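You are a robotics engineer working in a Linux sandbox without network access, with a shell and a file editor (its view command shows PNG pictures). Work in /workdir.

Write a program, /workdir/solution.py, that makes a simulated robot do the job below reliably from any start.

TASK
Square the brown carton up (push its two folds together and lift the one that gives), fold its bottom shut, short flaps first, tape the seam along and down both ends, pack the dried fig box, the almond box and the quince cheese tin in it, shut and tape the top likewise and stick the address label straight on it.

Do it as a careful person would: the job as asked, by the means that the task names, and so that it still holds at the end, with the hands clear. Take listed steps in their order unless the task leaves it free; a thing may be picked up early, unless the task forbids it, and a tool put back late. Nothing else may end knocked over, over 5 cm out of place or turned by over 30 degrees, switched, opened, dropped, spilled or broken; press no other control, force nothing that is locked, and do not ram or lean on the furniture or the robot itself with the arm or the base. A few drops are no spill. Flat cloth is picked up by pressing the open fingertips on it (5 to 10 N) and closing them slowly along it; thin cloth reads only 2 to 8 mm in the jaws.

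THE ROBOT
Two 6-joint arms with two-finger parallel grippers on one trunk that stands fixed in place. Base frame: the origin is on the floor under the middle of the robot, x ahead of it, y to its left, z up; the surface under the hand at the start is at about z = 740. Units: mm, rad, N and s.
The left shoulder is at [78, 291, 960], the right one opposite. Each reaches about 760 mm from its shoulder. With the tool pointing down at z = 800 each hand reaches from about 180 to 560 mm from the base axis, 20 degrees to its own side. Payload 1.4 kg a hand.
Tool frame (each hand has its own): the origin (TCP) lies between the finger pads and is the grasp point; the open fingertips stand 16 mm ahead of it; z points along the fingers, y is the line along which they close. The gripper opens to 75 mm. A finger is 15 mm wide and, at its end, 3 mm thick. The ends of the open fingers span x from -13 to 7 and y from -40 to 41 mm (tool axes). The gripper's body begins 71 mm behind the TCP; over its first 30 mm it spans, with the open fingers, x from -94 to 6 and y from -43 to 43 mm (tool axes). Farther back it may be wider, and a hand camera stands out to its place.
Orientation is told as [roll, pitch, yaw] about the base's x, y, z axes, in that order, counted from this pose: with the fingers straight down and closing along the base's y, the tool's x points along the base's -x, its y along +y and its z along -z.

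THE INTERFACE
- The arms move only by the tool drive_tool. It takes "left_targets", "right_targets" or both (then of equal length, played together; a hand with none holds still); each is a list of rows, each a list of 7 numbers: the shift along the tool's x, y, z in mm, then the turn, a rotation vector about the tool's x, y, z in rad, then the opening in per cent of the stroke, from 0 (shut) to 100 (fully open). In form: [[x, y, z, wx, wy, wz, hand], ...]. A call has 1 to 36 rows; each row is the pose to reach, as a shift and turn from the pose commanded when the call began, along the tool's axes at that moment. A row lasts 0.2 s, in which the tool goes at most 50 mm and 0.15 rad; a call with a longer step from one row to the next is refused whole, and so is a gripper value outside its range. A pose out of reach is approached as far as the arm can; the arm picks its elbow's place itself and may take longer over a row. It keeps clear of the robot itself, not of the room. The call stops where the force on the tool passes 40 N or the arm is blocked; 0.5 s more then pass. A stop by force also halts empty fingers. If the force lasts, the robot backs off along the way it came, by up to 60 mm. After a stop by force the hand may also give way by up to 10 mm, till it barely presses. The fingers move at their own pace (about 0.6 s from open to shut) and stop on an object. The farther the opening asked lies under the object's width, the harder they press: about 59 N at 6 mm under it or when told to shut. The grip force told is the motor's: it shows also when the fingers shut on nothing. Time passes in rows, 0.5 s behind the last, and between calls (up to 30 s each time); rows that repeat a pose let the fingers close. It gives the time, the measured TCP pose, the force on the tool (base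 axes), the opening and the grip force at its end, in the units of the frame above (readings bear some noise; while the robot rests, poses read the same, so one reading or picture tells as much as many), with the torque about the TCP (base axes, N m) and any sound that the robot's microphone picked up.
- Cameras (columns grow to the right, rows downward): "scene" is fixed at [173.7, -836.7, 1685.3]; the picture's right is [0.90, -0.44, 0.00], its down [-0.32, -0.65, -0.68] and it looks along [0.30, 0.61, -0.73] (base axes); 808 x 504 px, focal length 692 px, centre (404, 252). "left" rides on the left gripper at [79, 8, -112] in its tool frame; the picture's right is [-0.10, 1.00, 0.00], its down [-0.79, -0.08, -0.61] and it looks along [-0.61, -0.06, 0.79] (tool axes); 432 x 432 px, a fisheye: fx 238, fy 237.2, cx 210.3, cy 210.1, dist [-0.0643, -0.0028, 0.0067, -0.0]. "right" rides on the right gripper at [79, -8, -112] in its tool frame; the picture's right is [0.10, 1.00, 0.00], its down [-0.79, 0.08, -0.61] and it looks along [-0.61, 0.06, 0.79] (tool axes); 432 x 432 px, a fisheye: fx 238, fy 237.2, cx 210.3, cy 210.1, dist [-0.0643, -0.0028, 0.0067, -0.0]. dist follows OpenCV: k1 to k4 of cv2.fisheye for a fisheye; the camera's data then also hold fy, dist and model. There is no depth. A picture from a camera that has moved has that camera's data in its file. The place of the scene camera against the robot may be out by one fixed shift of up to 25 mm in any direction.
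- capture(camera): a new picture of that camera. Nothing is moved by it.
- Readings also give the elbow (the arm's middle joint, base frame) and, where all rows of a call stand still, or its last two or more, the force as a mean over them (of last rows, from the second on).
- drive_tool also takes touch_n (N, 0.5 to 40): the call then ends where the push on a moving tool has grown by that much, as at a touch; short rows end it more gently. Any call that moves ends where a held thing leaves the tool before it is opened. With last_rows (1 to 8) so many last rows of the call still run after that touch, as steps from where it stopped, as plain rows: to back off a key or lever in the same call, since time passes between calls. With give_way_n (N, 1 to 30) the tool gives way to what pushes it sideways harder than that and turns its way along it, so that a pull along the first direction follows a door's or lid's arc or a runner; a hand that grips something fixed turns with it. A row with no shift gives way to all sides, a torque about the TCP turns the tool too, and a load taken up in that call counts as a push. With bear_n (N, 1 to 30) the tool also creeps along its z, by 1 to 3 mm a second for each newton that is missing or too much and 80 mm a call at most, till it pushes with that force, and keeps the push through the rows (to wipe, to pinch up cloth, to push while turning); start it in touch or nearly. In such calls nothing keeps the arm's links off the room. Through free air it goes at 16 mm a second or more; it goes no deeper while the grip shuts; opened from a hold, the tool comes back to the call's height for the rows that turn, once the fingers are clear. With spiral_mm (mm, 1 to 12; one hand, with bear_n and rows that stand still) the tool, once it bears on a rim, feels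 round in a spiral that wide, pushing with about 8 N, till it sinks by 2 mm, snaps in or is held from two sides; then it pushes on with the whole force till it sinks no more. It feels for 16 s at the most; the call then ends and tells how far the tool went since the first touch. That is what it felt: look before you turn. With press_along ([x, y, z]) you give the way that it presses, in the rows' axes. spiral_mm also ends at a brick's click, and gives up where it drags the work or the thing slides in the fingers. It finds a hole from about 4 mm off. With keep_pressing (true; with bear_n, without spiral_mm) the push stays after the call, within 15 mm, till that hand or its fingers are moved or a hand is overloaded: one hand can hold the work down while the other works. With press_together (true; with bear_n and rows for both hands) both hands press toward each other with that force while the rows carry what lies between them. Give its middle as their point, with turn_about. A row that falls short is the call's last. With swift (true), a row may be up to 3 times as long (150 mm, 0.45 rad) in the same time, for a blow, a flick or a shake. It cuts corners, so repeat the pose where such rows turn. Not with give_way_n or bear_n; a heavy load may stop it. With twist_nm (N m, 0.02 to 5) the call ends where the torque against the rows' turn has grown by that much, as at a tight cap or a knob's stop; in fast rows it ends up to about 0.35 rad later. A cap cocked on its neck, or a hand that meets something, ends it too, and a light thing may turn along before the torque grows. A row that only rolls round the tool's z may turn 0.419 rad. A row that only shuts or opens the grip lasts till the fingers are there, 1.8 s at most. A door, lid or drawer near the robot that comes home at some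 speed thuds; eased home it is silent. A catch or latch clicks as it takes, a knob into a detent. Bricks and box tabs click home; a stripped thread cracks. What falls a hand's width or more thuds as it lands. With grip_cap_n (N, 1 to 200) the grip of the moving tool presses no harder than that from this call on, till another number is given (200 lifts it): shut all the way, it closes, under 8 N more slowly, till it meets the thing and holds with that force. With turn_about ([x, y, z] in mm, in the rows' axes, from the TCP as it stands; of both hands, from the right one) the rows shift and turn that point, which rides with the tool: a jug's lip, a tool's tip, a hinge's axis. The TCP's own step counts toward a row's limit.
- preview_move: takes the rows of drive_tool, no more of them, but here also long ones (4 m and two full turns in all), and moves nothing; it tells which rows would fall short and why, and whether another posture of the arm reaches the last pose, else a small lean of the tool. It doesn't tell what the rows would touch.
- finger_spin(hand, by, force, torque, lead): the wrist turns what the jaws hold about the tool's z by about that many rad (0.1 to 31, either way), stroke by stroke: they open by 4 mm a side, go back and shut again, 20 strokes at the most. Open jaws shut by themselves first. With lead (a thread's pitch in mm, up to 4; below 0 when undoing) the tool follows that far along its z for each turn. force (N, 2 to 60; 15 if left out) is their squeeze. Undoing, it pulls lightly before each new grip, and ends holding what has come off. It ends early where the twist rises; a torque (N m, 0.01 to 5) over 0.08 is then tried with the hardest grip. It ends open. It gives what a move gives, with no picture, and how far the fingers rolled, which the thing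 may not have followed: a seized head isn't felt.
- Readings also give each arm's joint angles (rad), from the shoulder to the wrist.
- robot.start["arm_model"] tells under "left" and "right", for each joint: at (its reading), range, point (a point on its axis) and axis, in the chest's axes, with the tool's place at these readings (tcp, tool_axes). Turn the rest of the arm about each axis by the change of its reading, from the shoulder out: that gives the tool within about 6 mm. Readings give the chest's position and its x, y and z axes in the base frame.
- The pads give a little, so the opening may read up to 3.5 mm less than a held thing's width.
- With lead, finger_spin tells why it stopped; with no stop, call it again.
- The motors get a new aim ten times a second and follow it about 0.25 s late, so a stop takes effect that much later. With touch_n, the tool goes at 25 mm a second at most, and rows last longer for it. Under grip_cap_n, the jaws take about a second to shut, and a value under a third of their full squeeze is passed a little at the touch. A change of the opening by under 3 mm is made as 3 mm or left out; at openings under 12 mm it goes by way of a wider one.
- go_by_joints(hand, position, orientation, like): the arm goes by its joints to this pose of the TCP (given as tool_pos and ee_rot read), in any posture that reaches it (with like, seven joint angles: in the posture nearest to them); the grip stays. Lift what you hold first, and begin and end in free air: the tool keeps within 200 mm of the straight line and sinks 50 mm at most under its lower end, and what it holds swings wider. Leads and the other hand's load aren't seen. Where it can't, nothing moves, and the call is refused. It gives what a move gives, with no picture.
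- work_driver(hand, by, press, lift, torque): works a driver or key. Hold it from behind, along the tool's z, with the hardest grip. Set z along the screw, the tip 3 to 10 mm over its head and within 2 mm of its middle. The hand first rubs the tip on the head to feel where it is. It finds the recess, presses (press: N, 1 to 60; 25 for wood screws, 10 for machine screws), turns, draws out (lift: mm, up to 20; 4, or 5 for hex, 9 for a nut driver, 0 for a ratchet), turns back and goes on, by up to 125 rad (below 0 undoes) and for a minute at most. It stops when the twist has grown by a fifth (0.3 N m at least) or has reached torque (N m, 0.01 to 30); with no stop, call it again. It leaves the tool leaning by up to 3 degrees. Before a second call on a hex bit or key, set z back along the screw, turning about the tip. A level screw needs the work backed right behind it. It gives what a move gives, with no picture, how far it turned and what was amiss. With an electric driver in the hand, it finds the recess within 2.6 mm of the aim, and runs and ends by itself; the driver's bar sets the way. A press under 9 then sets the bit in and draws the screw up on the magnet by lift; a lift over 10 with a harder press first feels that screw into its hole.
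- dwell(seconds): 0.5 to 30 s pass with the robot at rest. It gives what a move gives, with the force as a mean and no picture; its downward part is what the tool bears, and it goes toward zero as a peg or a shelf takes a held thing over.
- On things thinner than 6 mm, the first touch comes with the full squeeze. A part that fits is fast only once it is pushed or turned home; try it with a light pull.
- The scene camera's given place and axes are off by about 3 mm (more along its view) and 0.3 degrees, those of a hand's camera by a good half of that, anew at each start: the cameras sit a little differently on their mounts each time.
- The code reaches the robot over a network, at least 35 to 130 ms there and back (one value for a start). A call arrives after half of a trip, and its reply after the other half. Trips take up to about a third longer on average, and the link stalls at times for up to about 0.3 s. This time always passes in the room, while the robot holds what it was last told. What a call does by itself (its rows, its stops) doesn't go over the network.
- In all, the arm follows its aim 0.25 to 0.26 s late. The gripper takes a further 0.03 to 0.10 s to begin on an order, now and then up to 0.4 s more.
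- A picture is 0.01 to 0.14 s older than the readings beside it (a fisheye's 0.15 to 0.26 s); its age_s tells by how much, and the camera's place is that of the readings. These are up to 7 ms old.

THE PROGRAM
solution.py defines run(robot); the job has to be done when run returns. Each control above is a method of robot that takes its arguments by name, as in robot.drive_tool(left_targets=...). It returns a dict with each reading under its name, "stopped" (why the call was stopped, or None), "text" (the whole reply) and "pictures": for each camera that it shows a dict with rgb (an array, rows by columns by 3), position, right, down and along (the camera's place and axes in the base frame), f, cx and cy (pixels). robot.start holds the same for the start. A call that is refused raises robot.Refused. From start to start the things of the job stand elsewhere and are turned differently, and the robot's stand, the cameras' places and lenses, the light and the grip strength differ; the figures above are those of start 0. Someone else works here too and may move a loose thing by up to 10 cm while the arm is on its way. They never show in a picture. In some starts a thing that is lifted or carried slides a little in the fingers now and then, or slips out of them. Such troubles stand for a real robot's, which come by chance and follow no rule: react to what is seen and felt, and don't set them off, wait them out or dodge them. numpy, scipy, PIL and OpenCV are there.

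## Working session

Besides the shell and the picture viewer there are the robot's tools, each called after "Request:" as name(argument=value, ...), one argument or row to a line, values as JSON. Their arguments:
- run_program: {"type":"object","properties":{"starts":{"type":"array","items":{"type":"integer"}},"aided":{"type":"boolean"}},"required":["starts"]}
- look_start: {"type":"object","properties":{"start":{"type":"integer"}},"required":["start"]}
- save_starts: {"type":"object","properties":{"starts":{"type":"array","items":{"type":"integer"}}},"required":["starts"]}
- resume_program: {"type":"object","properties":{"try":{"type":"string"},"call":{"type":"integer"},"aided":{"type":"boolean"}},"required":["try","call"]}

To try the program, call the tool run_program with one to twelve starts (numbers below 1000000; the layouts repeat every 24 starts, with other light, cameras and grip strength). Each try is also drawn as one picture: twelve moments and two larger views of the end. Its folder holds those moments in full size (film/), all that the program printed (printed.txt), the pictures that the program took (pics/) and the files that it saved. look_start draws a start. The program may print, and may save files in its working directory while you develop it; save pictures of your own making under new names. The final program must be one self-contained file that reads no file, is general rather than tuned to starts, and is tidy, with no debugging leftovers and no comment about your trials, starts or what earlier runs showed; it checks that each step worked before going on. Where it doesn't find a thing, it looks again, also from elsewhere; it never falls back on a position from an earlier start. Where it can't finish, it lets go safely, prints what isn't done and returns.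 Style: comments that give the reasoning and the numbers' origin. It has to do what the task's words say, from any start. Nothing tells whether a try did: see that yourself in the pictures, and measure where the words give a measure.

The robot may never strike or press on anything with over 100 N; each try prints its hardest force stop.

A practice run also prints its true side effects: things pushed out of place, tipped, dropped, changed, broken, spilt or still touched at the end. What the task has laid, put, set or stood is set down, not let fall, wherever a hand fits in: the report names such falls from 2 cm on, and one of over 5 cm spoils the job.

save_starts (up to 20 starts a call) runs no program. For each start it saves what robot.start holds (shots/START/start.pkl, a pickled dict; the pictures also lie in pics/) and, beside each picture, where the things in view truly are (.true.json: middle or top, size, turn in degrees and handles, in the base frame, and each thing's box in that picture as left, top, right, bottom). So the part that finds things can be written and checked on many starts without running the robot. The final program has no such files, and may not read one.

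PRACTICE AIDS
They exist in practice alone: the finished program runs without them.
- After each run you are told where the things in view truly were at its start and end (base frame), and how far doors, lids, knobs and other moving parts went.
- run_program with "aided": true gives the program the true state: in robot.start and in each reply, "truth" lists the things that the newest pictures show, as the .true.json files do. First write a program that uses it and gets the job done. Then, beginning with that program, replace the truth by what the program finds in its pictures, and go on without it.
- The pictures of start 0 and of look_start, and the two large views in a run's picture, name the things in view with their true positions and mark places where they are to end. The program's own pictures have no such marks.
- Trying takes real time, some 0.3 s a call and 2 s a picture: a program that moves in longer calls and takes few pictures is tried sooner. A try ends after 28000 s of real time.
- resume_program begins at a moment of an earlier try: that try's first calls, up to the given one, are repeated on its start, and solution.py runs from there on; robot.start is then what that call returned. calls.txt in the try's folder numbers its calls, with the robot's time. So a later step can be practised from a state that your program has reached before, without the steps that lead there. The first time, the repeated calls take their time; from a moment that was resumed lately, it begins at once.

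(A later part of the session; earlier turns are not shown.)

```bash
cd /workdir && cat dev/dev.py dev/fake.py dev/mksurveys.py dev/z1.py dev/vis.py dev/env.py dev/layouts.py
```

```text
# ================= dev only
import pickle, contextlib, time as _time
CAL6={'left': {'off': [0.003, 0.01336, -0.00106, 0.05125, 0.0129, -0.01617], 'base': [13.87, 1.57, 0.2], 'eye': [-0.78425, 0.1867, -1.87198, -0.00441, -0.00619, 0.00025]}, 'right': {'off': [0.01306, 0.00241, -0.00057, -0.0752, 0.02708, 0.02859], 'base': [-16.36, -1.68, 5.19], 'eye': [-0.72112, 0.49226, 0.93442, -0.00329, -0.0062, 0.00042]}}
KNOWN={'arm_model','stopped','text','time','chest position','chest axes','pictures','truth','taken','stops so far'}
LOG=dict(log=[],pics=[],marks=[])
def things(t):
    if isinstance(t,dict): t=t.get('things',t)
    return {x['name']:x for x in t or []}
OCREASE={'front':55.5,'back':55.5,'left':52.,'right':52.}; OWALLS=('front','left','back','right'); END={'bottom':-1,'top':1}
class OldCarton:
    """Frame: x from the bottom to the top, y along the front wall toward the left wall, z from front to back.

    The origin is where the middle will be once it is square, fixed to the front wall.
    """

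    def __init__(self, p, R, skew=np.pi / 2, flaps=None):
        self.p, self.R, self.skew = p, R, skew
        self.flaps = dict(flaps or {(e, w): 0.0 for e in END for w in OWALLS})

    def copy(self, **change):
        twin = OldCarton(self.p, self.R, self.skew, self.flaps)
        twin.__dict__.update(change)
        return twin

    def place(self, x, y, z):
        return self.p + self.R @ vec(x, y, z)

    def wall(self, name):
        """Middle, direction along it, outward normal and length of a wall, in the base frame."""
        rise = vec(0, -np.cos(self.skew), np.sin(self.skew))
        a, b = vec(0, LONG / 2, -SHORT / 2), vec(0, -LONG / 2, -SHORT / 2)
        start, end = {'front': (b, a), 'left': (a, a + rise * SHORT), 'back': (a + rise * SHORT, b + rise * SHORT),
                      'right': (b + rise * SHORT, b)}[name]
        along = unit(end - start)
        out = np.cross(along, X)
        return self.p + self.R @ ((start + end + out * BOARD) / 2), self.R @ along, self.R @ out, norm(end - start)

    def hinge(self, end, name):
        """Middle of a flap's crease, the flap's direction when open, and the wall's outward normal."""
        middle, _, out, _ = self.wall(name)
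        up = self.R[:, 0] * END[end]
        return middle + up * OCREASE[name], up, out

    def on_flap(self, end, name, angle, radius, lift=0.0):
        """A point at this radius from the crease, `lift` off the flap's outer face, with the flap at this angle."""
        crease, up, out = self.hinge(end, name)
        c, s = np.cos(angle), np.sin(angle)
        return crease + (up * c - out * s) * radius + (out * c + up * s) * (lift + BOARD / 2)

    def panels(self):
        """The twelve boards as boxes: first axis away from the carton's middle, second along the wall."""
        boxes = {}
        for name in OWALLS:
            middle, along, out, length = self.wall(name)
            boxes[name] = Box(middle, np.column_stack([self.R[:, 0], along, out]), (2 * OCREASE[name], length, BOARD))
            for end in END:
                crease, up, _ = self.hinge(end, name)
                c, s = np.cos(self.flaps[end, name]), np.sin(self.flaps[end, name])
                R = np.column_stack([up * c - out * s, along, out * c + up * s])
                boxes[end, name] = Box(crease + R[:, 0] * FLAP / 2, R, (FLAP, length - 6, BOARD))
        return boxes

    def boxes(self):
        return list(self.panels().values())

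def old_carton(T):
    c=OldCarton(np.zeros(3),np.eye(3)); c.known=set()
    for w in ('right','left','back'):
        t=T.get(f'brown carton {w} wall')
        if t: c.skew=(180-t['now'] if w=='back' else t['now'])*DEG
    A=[];B=[]
    for e in END:
        for w in OWALLS:
            t=T.get(f'brown carton {w} {e} flap')
            if t:
                c.known.add((e,w)); c.flaps[e,w]=t['now']*DEG; A+=[c.hinge(e,w)[0],c.panels()[e,w].centre]; B+=[t['pivot'],t['centre']]
    for w in OWALLS[1:]:
        t=T.get(f'brown carton {w} wall')
        if t: A.append(c.wall(w)[0]); B.append(t['centre'])
    if len(A)<4: return None
    A=np.array(A);B=np.array(B,float); r,_=Rotation.align_vectors(B-B.mean(0),A-A.mean(0)); c.R=r.as_matrix(); c.p=B.mean(0)-c.R@A.mean(0)
    return c
def true_carton(T,like=None):
    "new-frame carton; labelled as near to `like` as can be"
    o=old_carton(T or {})
    if o is None: return None
    L=like.R if like else (np.eye(3) if abs(o.R[2,0])>.7 else Ry(-np.pi/2))
    Rs=[np.column_stack([np.cross(o.R[:,1]*sy,o.R[:,0]*sz),o.R[:,1]*sy,o.R[:,0]*sz]) for sy in(1,-1) for sz in(1,-1)]
    R=max(Rs,key=lambda R:np.trace(L.T@R)); f,b=o.wall('front')[0],o.wall('back')[0]; d=R.T@(b-f); d*=np.sign(d[0])
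    c=Carton((f+b)/2,R,np.arctan2(d[0]-BOARD,-d[1]),like.flaps if like else None); c.known=set()
    for w in WALLS:
        ow=min(OWALLS,key=lambda k:norm(o.wall(k)[0]-c.wall(w)[0]))
        for e in (UP,LOW):
            oe='top' if (o.R[:,0]@R[:,2])*e>0 else 'bottom'
            if (oe,ow) in o.known: c.flaps[e,w]=o.flaps[oe,ow]; c.known.add((e,w))
    known=c.known; del c.known; true_carton.known=known
    return c
def tell(c,known=None,low=True):
    if c is None: return '-'
    f=lambda e:' '.join(f"{w[0]}{c.flaps[e,w]/DEG:.0f}" if known is None or (e,w) in known else w[0]+'?' for w in WALLS)
    tilt=np.arccos(np.clip(c.R[2,2],-1,1))/DEG
    return f"c={np.round(c.p).astype(int)} yaw {c.yaw/DEG:.1f} skew {c.skew/DEG:.0f}"+(f" tilt {tilt:.0f}" if tilt>1.5 else '')+f" UP {f(UP)}"+(f" LOW {f(LOW)}" if low else '')
def brief(t,like=None):
    c=true_carton(things(t),like); return tell(c,true_carton.known if c else None)
NAMES={'fig':'dried fig box','almond':'almond box','tin':'quince cheese tin','label':'address label','gun':'red tape gun','leaflet':'leaflet'}
def gun_truth(T):
    t=T['red tape gun']; R=Rz(t['yaw']*DEG); return vec(*t['centre'])+R@vec(36.5,8,0),R
def truepose(T,n):
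    t=T.get(NAMES[n])
    if not t: return None
    if n=='gun': p,R=gun_truth(T); return p,heading(R[:,0])
    a=t['yaw']*DEG+(SQUARE if n in('label','leaflet') else 0); p=vec(*t['centre'])
    if n=='leaflet': p=p-level(a)*96.5; p[2]=741
    return p,a
class Spy:
    """wraps the robot: logs every call"""
    def __init__(s,robot): s.robot=robot; s.start=robot.start; s.Refused=robot.Refused; s.n=0; s.truth={}; s.t=0
    def __getattr__(s,name):
        def call(**kw):
            r=getattr(s.robot,name)(**kw); s.n+=1; s.t=r.get('time',s.t)
            LOG['log'].append(dict(name=name,n=s.n,r={k:v for k,v in r.items() if k not in('pictures','truth','text')},kw={k:v for k,v in kw.items() if 'targets' not in k}))
            for k in r:
                if (k not in KNOWN and not k.startswith(('left','right','stopped'))) or 'short' in k or 'out of reach' in k:
                    if r[k] not in('rip','rip, rip'): print(f'   >> #{s.n} t={s.t:.0f}',k,':',str(r[k])[:160])
            if r.get('stopped'): print(f'   STOP #{s.n}',r['stopped'][:110])
            if name=='capture': s.truth=things(r.get('truth'))
            return r
        return call
G=dict(gauge=np.zeros(3),depth=0,rig=None,quiet=False)
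def show(g,h,tag=''):
    p,R=g.at(h); a=g.arm[h]; c,Q=a.aim; s=a.spot
    print(f"   {tag:8s} {h[0]} spot {np.round(p+R@s)} err {np.round(p+R@s-c-Q@s,1)} {np.round(rotvec(R@Q.T)/DEG,1)} w {g.opening(h)}")
def keep(g,name,more=None):
    st=pickle.dumps(dict(arm={h:g.arm[h].__dict__ for h in HANDS},c=g.carton and g.carton.__dict__,table=g.table.__dict__,
        things={k:(b.p,b.yaw) if isinstance(b,Thing) else b.__dict__ for k,b in g.things.items()},more=more,gauge=G['gauge'],extra={k:getattr(g,k) for k in getattr(g,'KEEP',())}))
    LOG['marks'].append((name,g.robot.n,st)); print(f'== mark {name} call {g.robot.n} t={g.reply["time"]:.0f} cpu {_time.process_time():.0f}')
def _box(d): return Box(d['centre'],d['R'],d['half']*2)
def restore(robot,st):
    if not st: G['rig']=Rig(robot); return G['rig']
    g=Rig.__new__(Rig); g.robot,g.reply,g.rng,g.arm=robot,robot.start,np.random.default_rng(0),{h:Arm(h) for h in HANDS}
    for h in HANDS: g.arm[h].__dict__.update(st['arm'][h])
    g.carton=Carton(**st['c']); g.table=_box(st['table']); g.more=st['more']; G['gauge']=st['gauge']; g.__dict__.update(st['extra'])
    g.things={k:_box(v) if isinstance(v,dict) else Thing(k,*v) for k,v in st['things'].items()}; G['rig']=g
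    return g
def _fmt(a):
    if isinstance(a,Thing): return f'{a.name}@{np.round(a.p[:2]).astype(int)}{a.yaw/DEG:.0f}'
    if isinstance(a,Carton): return f'carton@{np.round(a.p[:2]).astype(int)}'
    if isinstance(a,(list,tuple)): return '('+' '.join(map(_fmt,a))+')' if len(a)<7 else '..'
    if isinstance(a,np.ndarray): return str(np.round(a).astype(int)) if a.ndim==1 else 'R'
    if isinstance(a,float): return f'{a/DEG:.0f}d' if abs(a)<3.3 else f'{a:.0f}'
    return str(a) if isinstance(a,(str,int,np.integer)) else '.'
def hooks():
    N=globals()
    def patch(name,make): N[name]=make(N[name])
    def traced(f):
        def w(g,*a,**k):
            print(f"{'  '*G['depth']}{f.__name__} {' '.join(map(_fmt,a))} t={g.robot.t:.0f} #{g.robot.n}"); G['depth']+=1
            try: return f(g,*a,**k)
            finally: G['depth']-=1
        return w
    for n in TRACED:
        if n in N: patch(n,traced)
    def _snap(f):
        def w(g,h,*a):
            p=f(g,h,*a); A=g.arm[h]
            LOG['pics'].append(dict(n=g.robot.n,cam=h,data={k:v for k,v in p.data.items() if k!='rgb'},arm=pickle.loads(pickle.dumps(A.__dict__)),reading=p.reading,free=np.packbits(p.free),
                truth=list(g.robot.truth.values()),prior=g.carton and dict(g.carton.__dict__),at={k:g.at(k) for k in HANDS},things={k:(b.p,b.yaw) for k,b in g.things.items() if isinstance(b,Thing)})); return p
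        return w
    def _in(f):
        def w(p,c,*a):
            fit=f(p,c,*a); g=G['rig']; t=true_carton(g.robot.truth,fit.carton if fit else c); kn=true_carton.known if t else None
            txt=f'     [#{g.robot.n} {p.hand[0]}] '+(f'{tell(fit.carton,None,False)} m{fit.matched:.0f} s{fit.share:.2f}' if fit else 'NO FIT')
            if t and fit:
                k=fit.carton; txt+=f" | err {np.round(k.p-t.p-G['gauge']).astype(int)} {np.round(rotvec(k.R@t.R.T)/DEG,1)} sk{(k.skew-t.skew)/DEG:.0f} "+' '.join(f'{(k.flaps[UP,w]-t.flaps[UP,w])/DEG:.0f}' if (UP,w) in kn else '?' for w in WALLS)
            elif t: txt+=' | true '+tell(t,kn)
            print(txt); return fit
        return w
    def _locate(f):
        def w(P,n,*a):
            r=f(P,n,*a); g=G['rig']; t=truepose(g.robot.truth,n)
            if len(P)==1 or not r: print(f'     [#{g.robot.n}]',_fmt(r) if r else n+' NONE',*(['err',np.round(r.p-t[0]-G['gauge'],1),round(wrap(r.yaw-t[1],np.pi)/DEG*(n!='tin'),1)] if r and t else []))
            return r
        return w
    def _survey(f):
        def w(g):
            f(g); T={}
            for p in LOG['pics']: T.update(things(p['truth']))
            t=true_carton(T,g.carton)
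            if t: G['gauge']=(g.carton.p-t.p)*vec(1,1,0)
            print('   gauge',np.round(G['gauge']),'carton',_fmt(g.carton),round(flat_yaw(g.carton)/DEG),'table x>%.0f y %.0f..%.0f'%(g.table.centre[0]-g.table.half[0],g.table.centre[1]-g.table.half[1],g.table.centre[1]+g.table.half[1]),' '.join(map(_fmt,g.things.values())))
        return w
    def _choose(f):
        def w(g,h,*a,**k):
            r=f(g,h,*a,**k)
            if r[0]<.95 or not G['quiet']: print(f"{'  '*G['depth']} choose {h[0]} {r[0]:.2f} {_fmt(r[1])}")
            return r
        return w
    def _recover(f):
        def w(g):
            import sys; print('  !!RETRY',str(sys.exc_info()[1])[:120]); f(g)
        return w
    if not DRY: patch('snap',_snap); patch('carton_in',_in); patch('locate',_locate); patch('survey',_survey)
    patch('recover',_recover); Rig.choose=_choose(Rig.choose)
TRACED='survey park_gun set_aside take put drag_flat square stand_up shift_open crease overbend fold_long hold_shut lay_tape tumble pack stick_label return_gun search view'.split()
DRY=False
def run(robot):
    np.set_printoptions(suppress=True,precision=2,linewidth=200); cv2.setNumThreads(1)
    spy=Spy(robot); spy.n=N0; hooks()
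    with open('log.txt','w') as f, contextlib.redirect_stdout(f):
        try: exp(restore(spy,pickle.loads(ST) if ST else None))
        except Exception:
            import traceback; print(''.join(traceback.format_exc().splitlines(True)[-7:]))
        finally: print(f'END t={spy.t:.0f} calls {spy.n} cpu {_time.process_time():.0f}'); pickle.dump(LOG,open('log.pkl','wb'))
# offline stand-in: follows commands exactly; perception = the model's own state. usage: fake.py [layout ...]
import sys,pickle,glob,json,numpy as np,time
src=open('/workdir/solution.py').read(); ns={}; exec(src,ns); globals().update(ns)
class Fake:
    Refused=RuntimeError
    def __init__(s,k,st=None):
        s.start=pickle.load(open(f'/workdir/shots/{k}/start.pkl','rb')); s.r={k:v for k,v in s.start.items()}
        if st:
            for h in HANDS: s.put(h,*st['arm'][h]['sent'])
            s.start=dict(s.r)
    def put(s,h,p,R): s.r[h+'_tool_pos']=list(p); s.r[h+'_ee_rot']=list(Rotation.from_matrix(R@DOWN).as_euler('xyz'))
    def drive_tool(s,**kw):
        for h in HANDS:
            t=kw.get(h+'_targets')
            if t is None: continue
            t=np.array(t); d=np.diff(np.vstack([np.zeros(7),t]),axis=0)
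            if np.linalg.norm(d[:,:3],axis=1).max()>50 or np.linalg.norm(d[:,3:6],axis=1).max()>.15: print('TOO LONG ROW',h,np.linalg.norm(d[:,:3],axis=1).max(),np.linalg.norm(d[:,3:6],axis=1).max())
            e=s.r[h+'_ee_rot']; R=Rz(e[2])@Ry(e[1])@Rx(e[0])@DOWN; s.put(h,s.r[h+'_tool_pos']+R@t[-1,:3],R@rot(t[-1,3:6])); n=len(t); s.r[h+'_grip_width']=t[-1,6]*.75
        s.r['time']+=n*.2+.6; s.r['stopped']=None; return dict(s.r)
    def go_by_joints(s,**k): return dict(s.r)
    def dwell(s,seconds): s.r['time']+=seconds; return dict(s.r)
play=ns['Rig'].play
def checked(g,rows,**kw):
    q={h:g.arm[h].joints(np.array([r[0] for r in rows[h]]),np.array([r[1] for r in rows[h]])) if h in rows else g.arm[h].joints(*g.arm[h].aim) for h in HANDS}
    b={h:g.arm[h].balls(q[h],rows[h][-1][2] if h in rows else None) for h in HANDS}; ap=apart(b['left'],b['right'])
    m={h[0]:round(g.arm[h].reach(np.array([r[0] for r in rows[h]]),np.array([r[1] for r in rows[h]]),np.array([r[3] for r in rows[h]])),2) for h in rows}
    held=[a.holding for a in g.arm.values()]
    ob={h[0]:min((round(clear_of(b[h],[t])),k) for k,t in list(g.things.items()) if k not in held and (k!=G.get('taking'))) for h in rows}
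    st={h[0]:round(clear_of((b[h][0][...,:-13,:],b[h][1][:-13]),[STAND])) for h in rows}
    if ap<24 or min(m.values())<.02 or min(ob.values())[0]<3 or min(st.values())<3: print(f'   !! t={g.reply["time"]:.0f} {sys._getframe(2).f_code.co_name}/{sys._getframe(3).f_code.co_name}:{sys._getframe(3).f_lineno} apart {ap:.0f} reach {m} obst {ob} stand {st}')
    return play(g,rows,**kw)
ns['Rig'].play=checked; ns['DRY']=True; ns['Rig'].check_grip=lambda *a:None
class _F:
    def __init__(s,c): s.carton,s.score=c,c.skew
def _find(g,h,n): G['taking']=n; return g.things[n]
ns.update(snap=lambda *a:None,carton_in=lambda p,c,*a:_F(c),find=_find,show=lambda *a:None)
if 'dry_hooks' in ns: ns['dry_hooks']()
np.set_printoptions(suppress=True,precision=2,linewidth=200); ns['hooks'](); G['quiet']='-q' in sys.argv
args=[a for a in sys.argv[1:] if a[0]!='-']
for k in args or [None]:
    st=ns['ST']
    if k: print('=========',k); st=pickle.load(open('/workdir/dev/surveys.pkl','rb'))[int(k)]
    st=pickle.loads(st); t0=time.process_time(); spy=ns['Spy'](Fake(k or 6,st)); G['depth']=0
    try: ns['exp'](ns['restore'](spy,st))
    except GiveUp as e: print('GIVEUP',e)
    print(f'sim {spy.t:.0f} cpu {time.process_time()-t0:.0f}')
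exec(open('/workdir/dev/vis.py').read())
out={}
class R: n=0
for s in (0,1,2,3,4,5,6,7,8,9,10,13):
    d=load(f'059_start{s}'); arms={h:Arm(h) for h in HANDS}; pics=[picture(p,arms) for p in d['pics'][:14]]
    for h in HANDS: arms[h].wood=np.median([p.table_colour() for p in pics if p.hand==h],0)
    g=Rig.__new__(Rig); g.arm=arms; g.carton=calibrate_on_carton(arms,pics); g.table=table_top(pics); g.robot=R; g.reply={'time':0}
    g.things={n:locate([p for p in pics if p.hand==OWNER[n]],n) for n in KINDS}
    for h in HANDS: arms[h].sent=fk(h,SURVEY[-1]); arms[h].aim=arms[h].pose(SURVEY[-1]+arms[h].offset)
    print(s,'table x>%.0f y %.0f..%.0f'%(g.table.centre[0]-g.table.half[0],g.table.centre[1]-g.table.half[1],g.table.centre[1]+g.table.half[1]),' '.join(map(_fmt,g.things.values())))
    with contextlib.redirect_stdout(None): keep(g,'s')
    out[s]=LOG['marks'][-1][2]
pickle.dump(out,open('/workdir/dev/surveys.pkl','wb'))
SURVEY=np.array([[0.81,0.85,0.87,1.3,1.89,0.57],[0.05,-0.24,2.65,0.05,0.96,1.11],[0.08,0.9,1.1,1.32,0.95,1.65],[0.13,0.53,1.26,1.32,0.96,-1.5],[1.04,0.29,2.01,0.54,2.02,-1.7],[1.14,0.45,1.91,1.12,2.49,-0.48],[-0.15,0.0,1.75,1.0,1.5,0]])
def exp(robot,st):
    t0=_time.time(); print('real start',t0%10000)
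    g=Rig(robot); g.things={'slab':Box((600,0,740),np.eye(3),(900,1400,180)),'wall':Box((900,0,800),np.eye(3),(520,1400,460))}
    LOG['start']={k:v for k,v in robot.start.items()}
    g.travel('left',to(*fk('left',SURVEY[-1])))
    for h in ('right','left'):
        for q in SURVEY:
            g.travel(h,to(*fk(h,q))); g.wait(.5); peek(g,h,'survey',True); LOG['pics'][-1].update(read=g.read(h),sense=g.arm[h].sense)
    peek(g,'scene','scene',True)
    c0=_time.process_time(); a=np.random.rand(300,300)
    for k in range(200): a=np.sin(a)
    print('real end',_time.time()%10000,'sim',g.reply['time'],'cpu',_time.process_time()-c0)
    import os; print(os.cpu_count(),os.getcwd())
exec(open('/workdir/dev/env.py').read())
import sys,time
from PIL import Image
cv2.setNumThreads(1)
def load(run):
    f=glob.glob(f'/workdir/runs/{run}*/log.pkl')[0] if 'start' not in run else f'/workdir/runs/{run}/log.pkl'
    d=pickle.load(open(f,'rb'))
    for p in d['pics']: p['dir']=f[:-8]
    return d
def rgb(p):
    if 'rgb' in p: return p['rgb']
    F=sorted(glob.glob(f"{p['dir']}/pics/*_{p['cam']}.png")); return np.array(Image.open([f for f in F if int(f.split('/')[-1].split('_')[0])==p['n']][0]).convert('RGB'))
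def picture(p,arms=None):
    h=p['cam']; a=arms[h] if arms else Arm(h)
    if 'rgb' not in p:
        a.__dict__.update(p['arm']); pic=Picture(dict(p['data'],rgb=rgb(p)),a,p['reading'],(np.zeros((1,3)),np.zeros(1))); pic.free=np.unpackbits(p['free']).reshape(432,432)>0; return pic
    B=[]
    for k in HANDS:
        c,r=arm_balls(k,p['q'][k],p['gap'][k]); B.append((c+p['at'][k][0]-fk(k,p['q'][k])[0],r))
    a.shift=p['at'][h][0]-fk(h,p['q'][h])[0]; P,R=p['at'][h]; a.fixing=(p['position']-P)@R,R.T@camera_axes(p)
    return Picture(p,a,p['q'][h],(np.vstack([b[0] for b in B]),np.concatenate([b[1] for b in B])))
def alltruth(d):
    T={}
    for p in ([d['start']] if 'start' in d else [])+d['pics'][:14]: T.update(things(p['truth']))
    return T
def draw(pic,shapes,colour='brown',k=2,text='',edges=False):
    im=cv2.resize(pic.data['rgb'],None,fx=k,fy=k,interpolation=cv2.INTER_CUBIC)
    f=cv2.resize(pic.free.astype(np.uint8),None,fx=k,fy=k,interpolation=0); im[(f==0),2]=np.clip(im[(f==0),2].astype(int)+50,0,255)
    px=lambda u:(int((u[0]+.5)*k),int((u[1]+.5)*k))
    if edges:
        for u in pic.edges(colour)[0][1:]: im[min(px(u)[1],432*k-1),min(px(u)[0],432*k-1)]=(0,255,255)
    for s in shapes:
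        col=colour
        if isinstance(s[0],str): col,s=s
        P,T,S=s; v=visible(pic,col,P,T,S); uv,n,w=pic.trace(P[v],T[v]); m=pic.misses(col,uv,n)[1]
        for u,mm in zip(uv,m): cv2.circle(im,px(u),1,(0,255,0) if mm<1.5 else (255,0,0),-1)
    cv2.putText(im,text,(4,18),0,.6,(255,255,0),2); return im
def sheet(ims,cols):
    rows=[np.hstack(ims[i:i+cols]) for i in range(0,len(ims),cols)]; W=max(r.shape[1] for r in rows)
    Image.fromarray(np.vstack([np.pad(r,((0,0),(0,W-r.shape[1]),(0,0))) for r in rows])).save('/workdir/v/s.png')
import glob
for f in sorted(glob.glob('/workdir/src/[a-w]*.py'))+['/workdir/dev/dev.py']: exec(open(f).read())
np.set_printoptions(suppress=True,precision=2,linewidth=200)
exec(open('/workdir/dev/v3.py').read().split("if __name__")[0])
import json
def layout(s):
    T={}
    for f in sorted(glob.glob(f'/workdir/shots/{s}/pics/*.true.json')): T.update(things(json.load(open(f))))
    for f in glob.glob(f'/workdir/runs/059_start{s}/log.pkl')+glob.glob(f'/workdir/runs/06[01]_start{s}/log.pkl'):
        d=pickle.load(open(f,'rb'))
        for p in d['pics'][:14]: T={**things(p['truth']),**T}
    return T
if __name__=='__main__':
  for s in range(24):
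    T=layout(s); c=true_carton(T,lying_flat((0,0),-1.5) if s==13 else None); out=f'{s:2d} c {c.p[:2].round()} {c.yaw/DEG:.0f}'
    for n in ('label','gun','tin','fig','almond'):
        tp=truepose(T,n)
        if tp is None: out+=f' {n} ?'; continue
        out+=f' {n} {tp[0][0]:.0f},{tp[0][1]:.0f},{wrap(tp[1],np.pi)/DEG:.0f}'
        if n=='label': C=Thing(n,tp[0],Rz(wrap(tp[1],np.pi))).corners(); out+=f' (x>{C[:,0].min():.0f} y>{C[:,1].min():.0f})'
    print(out)
```

```bash
cd /workdir && cat src/h_flaps.py src/i_tape.py
```

```text
# ---------------------------------------------------------------- folding the flaps

TIP_END = vec(-2, 0, 16)      # middle of the shut fingertips' end face


def spring_back(angle):
    """Where a flap comes to rest after it was bent this far (measured from 50 to 155 degrees)."""
    return max(0.62 * (angle - 10 * DEG), 0)


def flap_hold(c, wall, side, angle=0.0, lean=52 * DEG, off=40, radius=55):
    """A grip on an open flap, 20 mm deep, from a hand that leans along it: upright, it would be out of reach."""
    _, along, out, _ = c.wall(wall)
    edge = c.R[:, 2] * np.cos(angle) - out * np.sin(angle)
    return to(c.on_flap(wall, angle, radius, -BOARD / 2) + along * side * off,
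              axes(-edge * np.cos(lean) - along * side * np.sin(lean), along * side))


def shift_open(rig, xy, yaw):
    """Moves the standing carton by one of its open long flaps."""
    def ways(wall, side):
        c = rig.carton
        return [flap_hold(c.moved(c.p[:2] + (xy - c.p[:2]) * t, c.yaw + wrap(yaw - c.yaw) * t), wall, side)
                for t in np.linspace(0, 1, 5)]

    plan = lambda *o: [backed(ways(*o)[0], 65), *ways(*o), backed(ways(*o)[-1], 65)]
    plans = [(*rig.choose(h, [(0, w, SIDE[h]) for w in ('far', 'near')], plan, list(rig.things.values()), other=False), h)
             for h in HANDS]
    print('shift', plans)
    share, how, hand = max(plans, key=lambda plan: plan[0])
    rig.arm[hand].spot = NOTHING
    rig.travel(hand, backed(ways(*how)[0], 65, 45))
    look(rig, hand, 'flap')
    rig.move(hand, ways(*how)[0], speed=10)
    rig.move(hand, to(gap=0), hold=4)
    rig.move(hand, *[to(p + 5 * Z, R) for p, R, *_ in ways(*how)], ways(*how)[-1], speed=12, turn=0.08, hold=1)
    rig.carton = rig.carton.moved(xy, yaw)
    leave_flap(rig, hand)
    return look(rig, hand, 'shifted')


def leave_flap(rig, hand):
    rig.arm[hand].empty()
    rig.move(hand, to(gap=40), hold=2)
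    rig.move(hand, backed(rig.arm[hand].aim, 65), speed=14, hold=1)


def crease(rig, hand, wall, last):
    """Folds a flap inward with the fingertips on its edge.

    A push on its face would slide the empty carton away. Pressing down on the edge folds it with a force that the
    table takes, and adds the friction for the 1.2 N inward that get it started.
    """
    long = wall in ('near', 'far')

    def way(angle, lean, pitch, camera, off, lift=0.0, down=0.0, inward=0.0, gap=None):
        _, along, out, _ = rig.carton.wall(wall)
        lean = min(lean + angle / 5, max(lean, 20 * DEG))
        R = rot(out * pitch) @ axes(-Z * np.cos(lean) - out * np.sin(lean), camera * out)
        return tip_at(rig.carton.on_flap(wall, angle, FLAP) + along * off + lift * Z, R, TIP_END, gap,
                      -down * Z - inward * out)

    # The tips' end face holds best on the edge when the hand leans outward a little.
    first = rig.carton.flaps[UP, wall]
    options = [(abs(lean - 14) / 120 + abs(pitch) / 150 + abs(off) / 1500, lean * DEG, pitch * DEG, camera, off)
               for lean, pitch, camera, off in product(range(-26, 27, 5), range(-24, 25, 6), (1, -1),
                                                       (0, -35, 35, -70, 70) if long else (0, -25, 25))]
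    # Forces measured on a long flap; a short one is 0.7 times as stiff.
    down = lambda a: (1.0 if long else 0.8) * np.interp(a / DEG, [0, 35, 60, 90], [9, 9, 7.5, 4.5])
    inward = lambda a: np.interp(a / DEG, [0, 15, 60, 90], [0, 1.2, 0.5, 0])
    plan = lambda *o: [way(first, *o, lift=12)] + [way(a, *o, down=down(a)) for a in np.linspace(first, last, 4)]
    giving = [(UP, w) for w in WALLS if w == wall or rig.carton.flaps[UP, w] > 30 * DEG]
    share, how = rig.choose(hand, options, plan, rig.room(giving), 0)
    print('crease', wall, hand, round(share, 2), np.round(vec(*how[:2]) / DEG), how[2:])
    rig.arm[hand].spot = TIP_END
    rig.travel(hand, way(first, *how, lift=12, gap=0))
    rig.settle(hand)
    first = look(rig, hand, 'edge').flaps[UP, wall]
    rig.move(hand, way(first, *how, lift=1), speed=5, hold=1)
    arc = np.linspace(first, last, int((last - first) / (7 * DEG)) + 2)
    for part in (arc[:1], arc[1:3], arc[3:5], arc[5:]):
        rig.move(hand, *[way(a, *how, down=down(a), inward=inward(a)) for a in part], speed=6, hold=1)
        show(rig, hand, f'arc {part[-1] / DEG:.0f}')
    show(rig, hand, 'creased'); peek(rig, 'scene', 'creased')
    rest = spring_back(last)
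    rig.move(hand, way(last - 10 * DEG, *how, down=2), way((last + rest) / 2, *how, lift=3), way(rest, *how, lift=8),
             way(rest, *how, lift=25), speed=10)
    rig.carton = rig.carton.bent(wall, rest)
    return look(rig, hand, 'free')


def overbend(rig, hand, wall, last=16, dwell=0):
    """Bends a creased short flap on to 160 degrees, so that it comes to rest level and the long ones pass over it.

    One finger pushes it down while the other stands outside the wall; shutting them then leaves the carton in place.
    """
    def way(height, inside, gap, lean, off, down=0.0):
        middle, along, out, _ = rig.carton.wall(wall)
        R = axes(-Z * np.cos(lean) + along * np.sin(lean), -along)
        return tip_at(middle + Z * (CREASE[wall] + height) + along * off - out * (inside - gap / 2), R, TIP, gap,
                      -down * Z)

    options = [(abs(lean - 4) / 100, lean * DEG, off) for lean, off in product(range(0, 21, 4), range(-40, -9, 5))]
    plan = lambda *o: [way(60, 38, 52, *o), way(-35, 38, 52, *o)]
    share, how = rig.choose(hand, options, plan, rig.room([(UP, wall), wall]), 52, room=10)
    print('overbend', wall, hand, round(share, 2), how)
    rig.arm[hand].spot = TIP
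    rig.travel(hand, way(62, 38, 52, *how))
    rig.settle(hand)
    look(rig, hand, 'over')
    rig.move(hand, way(42, 38, 52, *how), way(25, 38, 52, *how, 5), way(0, 38, 52, *how, 6), way(-15, 38, 52, *how, 5),
             way(-35, 38, 42, *how, 3), speed=7, hold=1)
    show(rig, hand, 'down'); peek(rig, hand, 'down')
    rig.move(hand, *[way(-35, gap - 2, gap, *how, 2) for gap in np.linspace(42, last, 5)[1:]], hold=3)
    show(rig, hand, 'squeezed'); print('   grasp', rig.reply[hand + '_grasp_force']); peek(rig, hand, 'squeezed')
    if dwell: rig.wait(dwell)
    rig.move(hand, way(-33, 28, 34, *how, 2), way(-20, 34, 44, *how, 1), way(25, 34, 44, *how), speed=10)
    rig.carton = rig.carton.bent(wall, SQUARE)
    return look(rig, hand, 'free')


def fold_long(rig, wall):
    """Bends a long flap down in a grip at its end. The push downward keeps the light carton from tipping."""
    def way(angle, side, lean, off, last, down=0.0):
        p, R, *_ = flap_hold(rig.carton, wall, side, angle, lean, off, 60)
        return to(p, R, None, -down * Z)

    first = rig.carton.flaps[UP, wall]
    plan = lambda *o: ([backed(way(first, *o), 55), backed(way(spring_back(o[-1]), *o), 55)]
                       + [way(a, *o, 8) for a in np.linspace(first, o[-1], 5)])
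    boxes = rig.room([(UP, w) for w in (wall, 'left', 'right')])
    plans = [(*rig.choose(h, [((85 - last) / 40 + abs(lean - 60) / 200, SIDE[h], lean * DEG, off, last * DEG)
                              for lean, off, last in product(range(45, 81, 5), (70, 85), range(60, 86, 5))],
                          plan, boxes, 10, room=3, other=False), h) for h in HANDS]
    print('long', wall, [(round(s, 2), o[0], round(o[1] / DEG), o[2], round(o[3] / DEG), h) for s, o, h in plans])
    share, how, hand = max(plans, key=lambda plan: plan[0] + plan[1][-1])
    rig.arm[hand].spot = NOTHING
    rig.travel(hand, backed(way(first, *how), 55, 40))
    first = look(rig, hand, 'flap').flaps[UP, wall]
    rig.move(hand, way(first, *how), speed=10)
    rig.move(hand, to(gap=0), hold=4)
    last = how[-1]
    for a, b in ((first, 25 * DEG), (25 * DEG, 50 * DEG), (50 * DEG, last)):
        rig.move(hand, *[way(t, *how, 8) for t in np.linspace(a, b, 4)], speed=8, turn=0.07, hold=1)
    show(rig, hand, 'long'); peek(rig, hand, 'long')
    rig.wait(15)
    rest = spring_back(last)
    rig.move(hand, *[way(t, *how, down) for t, down in zip(np.linspace(last, rest, 4), (6, 4, 2, 0))], speed=8)
    rig.carton = rig.carton.bent(wall, rest)
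    rig.move(hand, to(gap=20), hold=2)
    rig.move(hand, backed(rig.arm[hand].aim, 55), speed=14)
    look(rig, hand, 'free')
    return hand


def seam(c):
    """Middle of the lid, and as rows the directions along the seam (leftward), across it (to the robot), and up."""
    along = level(c.yaw + np.pi / 2)
    return c.p + Z * LID, np.array([along, np.cross(Z, along), Z])


def hold_shut(rig):
    """The open left hand comes down on both long flaps and stays, leaning away from where the tape begins."""
    spot = vec(6, 0, 16)

    def way(at, lean, twist, height, gap=None, down=0.0, off=0.0):
        middle, (along, across, _) = seam(rig.carton)
        R = Rz(twist) @ axes(-Z * np.cos(lean) - along * np.sin(lean), along)
        return tip_at(middle + along * at + across * off + Z * height, R, spot, gap, -down * Z)

    options = [(abs(at - 50) / 200 + abs(lean - 30) / 40 + twist / 60, at, lean * DEG, twist * DEG)
               for at, lean, twist in product((35, 50, 65, 80), (26, 30, 33, 36), (0, 8, 16, 24))]
    rig.arm['left'].spot = spot
    share, how = rig.choose('left', options, lambda *o: [way(*o, 68), way(*o, 0, down=14)], [], 72)
    print('straddle', round(share, 2), how[0], np.round(vec(*how[1:]) / DEG))
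    off = FLAP / 2 * (np.sin(rig.carton.flaps[UP, 'far']) - np.sin(rig.carton.flaps[UP, 'near']))
    rig.travel('left', way(*how, 68, 72, off=off))
    rig.settle('left')
    look(rig, 'left', 'straddle')
    rig.move('left', way(*how, 46, off=off), speed=8)
    rig.move('left', way(*how, 34, down=6, off=off / 2), way(*how, 20, 60, 11), way(*how, 8, 40, 13),
             way(*how, 0, down=14), speed=4, hold=2)
    show(rig, 'left', 'straddle')
    rig.carton = rig.carton.bent('near', SQUARE).bent('far', SQUARE)
    return look(rig, 'left', 'shut')


# ---------------------------------------------------------------- the tape gun

# The gun's frame, measured in the pictures: origin in the roll's hub, x to its front, z up as it lies on its side.
ROLLER, ROLLER_RADIUS = vec(107, -61, 0), 12.5
HANDLE_Y, HANDLE_WIDTH = -25.0, 22.0
GUN_HEIGHT = TABLE + 29       # of the hub, lying
GUN_BALLS = np.array([(28 * np.cos(a), 28 * np.sin(a), 0, 30) for a in np.arange(7) * 2 * np.pi / 7]
                     + [(x, HANDLE_Y, 0, 17) for x in (-70, -100, -125, -150, -175)]
                     + [(x, -50, z, 15) for x in (55, 80, 105) for z in (-14, 14)])


def gun_grip(along, lean, camera):
    """The hand's pose in that frame, across the handle; camera is 1 toward the gun's front and -1 toward its rear."""
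    return vec(along, HANDLE_Y, -6), axes(vec(np.sin(lean), 0, -np.cos(lean)), camera * X)


# The wrist only rolls far enough for taping with its camera toward the gun's front, and only reaches a gun that
# points away from the robot with the camera toward its rear. So the gun is parked crosswise and taken anew there.
WORK = gun_grip(-80, 0, 1)


@persistent
def park_gun(rig):
    """Returns where the gun lay, and the grip that takes it back there."""
    reach = lambda thing, grip: [on_thing(thing, grip, 70), on_thing(thing, grip)]
    gun, others = rig.things['gun'], rig.room(['gun'])
    options = [((-95 - along) / 100 + lean / 150, gun_grip(along, lean * DEG, -1))
               for along, lean in product((-95, -110, -125), (0, 8, 16, 24, 32, 40))]
    grip, = rig.choose('right', options, lambda grip: reach(gun, grip), others, 50, room=5)[1]
    options = []
    for x, y, turn in product(range(360, 561, 25), range(-660, -449, 25), (70, 85, 100)):
        yaw = heading(vec(x, y, 0) - mount('right')) + turn * DEG
        place = gun.at(vec(x, y, GUN_HEIGHT) - Rz(yaw) @ vec(-90, HANDLE_Y, 0), yaw)
        points = outline([place])
        # It leaves the tin room beside the work zone; only its roll has to be on the table.
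        options.append((crowding(points, [WORK_ZONE], 130) + crowding(points, others, 30) + overhang(rig, place.p[None], 80), place))
    place, = rig.choose('right', options, lambda t: reach(t, grip) + reach(t, WORK), others, 50, room=5)[1]
    take(rig, 'right', 'gun', grip)
    gun = rig.things['gun']
    put(rig, 'right', place, grip)
    return gun, grip


def roller_at(c, grip, place, tilt, push=NOTHING):
    """The roller's middle at this place (along, across, above) from the lid's middle; tilt leans the handle ahead."""
    middle, S = seam(c)
    front = -Z * np.cos(tilt) - S[0] * np.sin(tilt)
    G = np.column_stack([front, np.cross(S[1], front), S[1]])
    return to(middle + place @ S + G @ (grip[0] - ROLLER), G @ grip[1], None, push @ S)


def hold_beside(rig, path):
    """The shut left hand presses on the near long flap, out of the way of the right arm along this path."""
    right = rig.arm['right']
    sweep = Balls(*right.balls(right.joints(np.array([w[0] for w in path]), np.array([w[1] for w in path]))))
    middle, (along, across, _) = seam(rig.carton)

    def way(at, back, aside, roll, height=0.0, down=0.0):
        return tip_at(middle + along * at + across * 52 + Z * height, rot(vec(aside, back, 0)) @ Rz(roll) @ DOWN,
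                      TIP_END, 0, -down * Z)

    # The tips grip on the lid at leans of up to 32 degrees.
    options = [(np.hypot(back, aside) / 150 + abs(at) / 600, at, back * DEG, aside * DEG, roll * DEG)
               for at, back, aside, roll in product((-40, -15, 10, 35), (-24, -16, -8, 0), (-20, -10, 0, 10), (-40, 0, 40))]
    share, how = rig.choose('left', options, lambda *o: [way(*o, 25), way(*o, 0, 13)], [sweep], 0, room=35, other=False)
    print('beside', round(share, 2), how[0], np.round(vec(*how[1:]) / DEG))
    rig.arm['left'].spot = TIP_END
    rig.travel('left', way(*how, 25))
    rig.settle('left')
    rig.move('left', way(*how, 0), speed=6)
    rig.move('left', way(*how, -2, 13), hold=1)
    show(rig, 'left', 'beside')


def lift_left(rig):
    rig.move('left', to(push=NOTHING), to(rig.arm['left'].aim[0] + 35 * Z), speed=10)
    rig.travel('left', to(vec(330, 440, 1280), axes(vec(1, 0.3, -0.3), -Z)))


def lay_tape(rig):
    """Rolls the tape up the right wall, along the seam and down the left wall, and cuts it there."""
    c, end, r, tail, steep = rig.carton, LONG / 2 + BOARD, ROLLER_RADIUS, 55, 86
    middle, S = seam(c)
    trim = np.zeros(3)

    def ways(*stages):
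        return [roller_at(c, WORK, vec(t, 0, z) + trim, tilt * DEG, vec(ahead, 0, up)) for t, z, tilt, ahead, up in stages]

    def roll(*stages, free=(1, 1, 1), speed=5, tag=''):
        """Stages are (along, above, tilt in degrees, push along, push up). The soft arm is corrected where it is free."""
        rig.move('right', *ways(*stages), speed=speed, turn=0.06, hold=1)
        place = S @ (rig.point('right', rig.arm['right'].spot) - middle)
        error = place - vec(stages[-1][0], 0, stages[-1][1])
        print(f'{tag:6s} t={rig.reply["time"]:.0f} at {np.round(place,1)} err {np.round(error,1)} feel {np.round(S@rig.feel("right"),1)} trim {np.round(trim)}')
        trim[:] = np.clip(trim - 0.8 * error * free, -12, 12)
        return place

    wall, top = (0, 1, 1), (1, 1, 0)
    rig.travel('right', *ways((-end - r - 25, -tail, 0, 0, 0)))
    rig.settle('right')
    peek(rig, 'right', 'ready')
    roll((-end - r - 4, -tail, 0, 0, 0), tag='near')
    trim[0] = 0
    roll((-end - r + 2, -tail, 0, 0, 0), (-end - r + 9, -tail, 0, 5.5, 0), free=wall, tag='press')
    roll((-end - r + 9, -30, 0, 5.5, 0.7), free=wall, tag='up')
    roll((-end - r + 8, -12, 0, 4.5, 0.7), free=wall, tag='up')
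    ahead = roll((-end - r + 6, -4, 0, 2, 0.7), free=wall, tag='up')[0] + end + r
    for k in range(8):
        place = roll((-end - r + ahead + 4 * k, min(3 + 4 * k, r + 2), 0, 1.8, 0.3), free=(0, 1, 0), tag='edge')
        if place[0] - ahead > -end + 3 or (DRY and k == 4): break
    trim[2] = 0
    peek(rig, 'right', 'edge')
    roll((place[0] + 3, r, 0, 1.3, -2.5), free=top, tag='top')
    for t in (-end + 35, -end + 55, -end + 80):
        roll((t, r, 0, 1, -6), free=top, tag='top')
    lift_left(rig)
    for t, tilt, down in ((0, 18, 6), (35, 38, 5.5), (65, 58, 5), (end - 14, steep, 4.5)):
        roll((t, r, tilt, 1, -down), free=top, tag='top')
    peek(rig, 'scene', 'top')
    hold_beside(rig, ways((end - 14, r, steep, 0, 0), (end + r + 10, 0, steep, 0, 0), (end + r, -tail, steep, 0, 0),
                          (end + r + 25, -tail, steep, 0, 0)))
    peek(rig, 'scene', 'beside'); keep(rig, 'end', trim)
    height = roll((end - 8, r, steep, 1, -2.5), free=top, tag='top')[2]
    for k in range(8):
        place = roll((end - 2 + 5 * k, height - min(2 * k, 8), steep, 1, -2), free=(0, 1, 0), tag='edge')
        if place[2] < height - 12 or (DRY and k == 4): break
    for z, push in ((-8, 0.5), (-22, 1.5), (-30, 4), (-tail, 4.5)):
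        roll((end + r - 3 - push, z, steep, -push, -0.7), free=wall, tag='wall')
    peek(rig, 'scene', 'wall'); peek(rig, 'right', 'wall'); keep(rig, 'down', trim)
    roll((end + r + 12, -tail, steep, 0, 0), free=(0, 0, 0), tag='off')
    lift_left(rig)
    for out, z in ((15, -tail), (50, -10), (60, 40), (60, 70)):
        roll((end + r + out, z, 35, 0, 0), free=(0, 0, 0), speed=12, tag='cut')
        if 'snap' in rig.reply.get('heard', ''):
            break
    look(rig, 'scene', 'cut')
```

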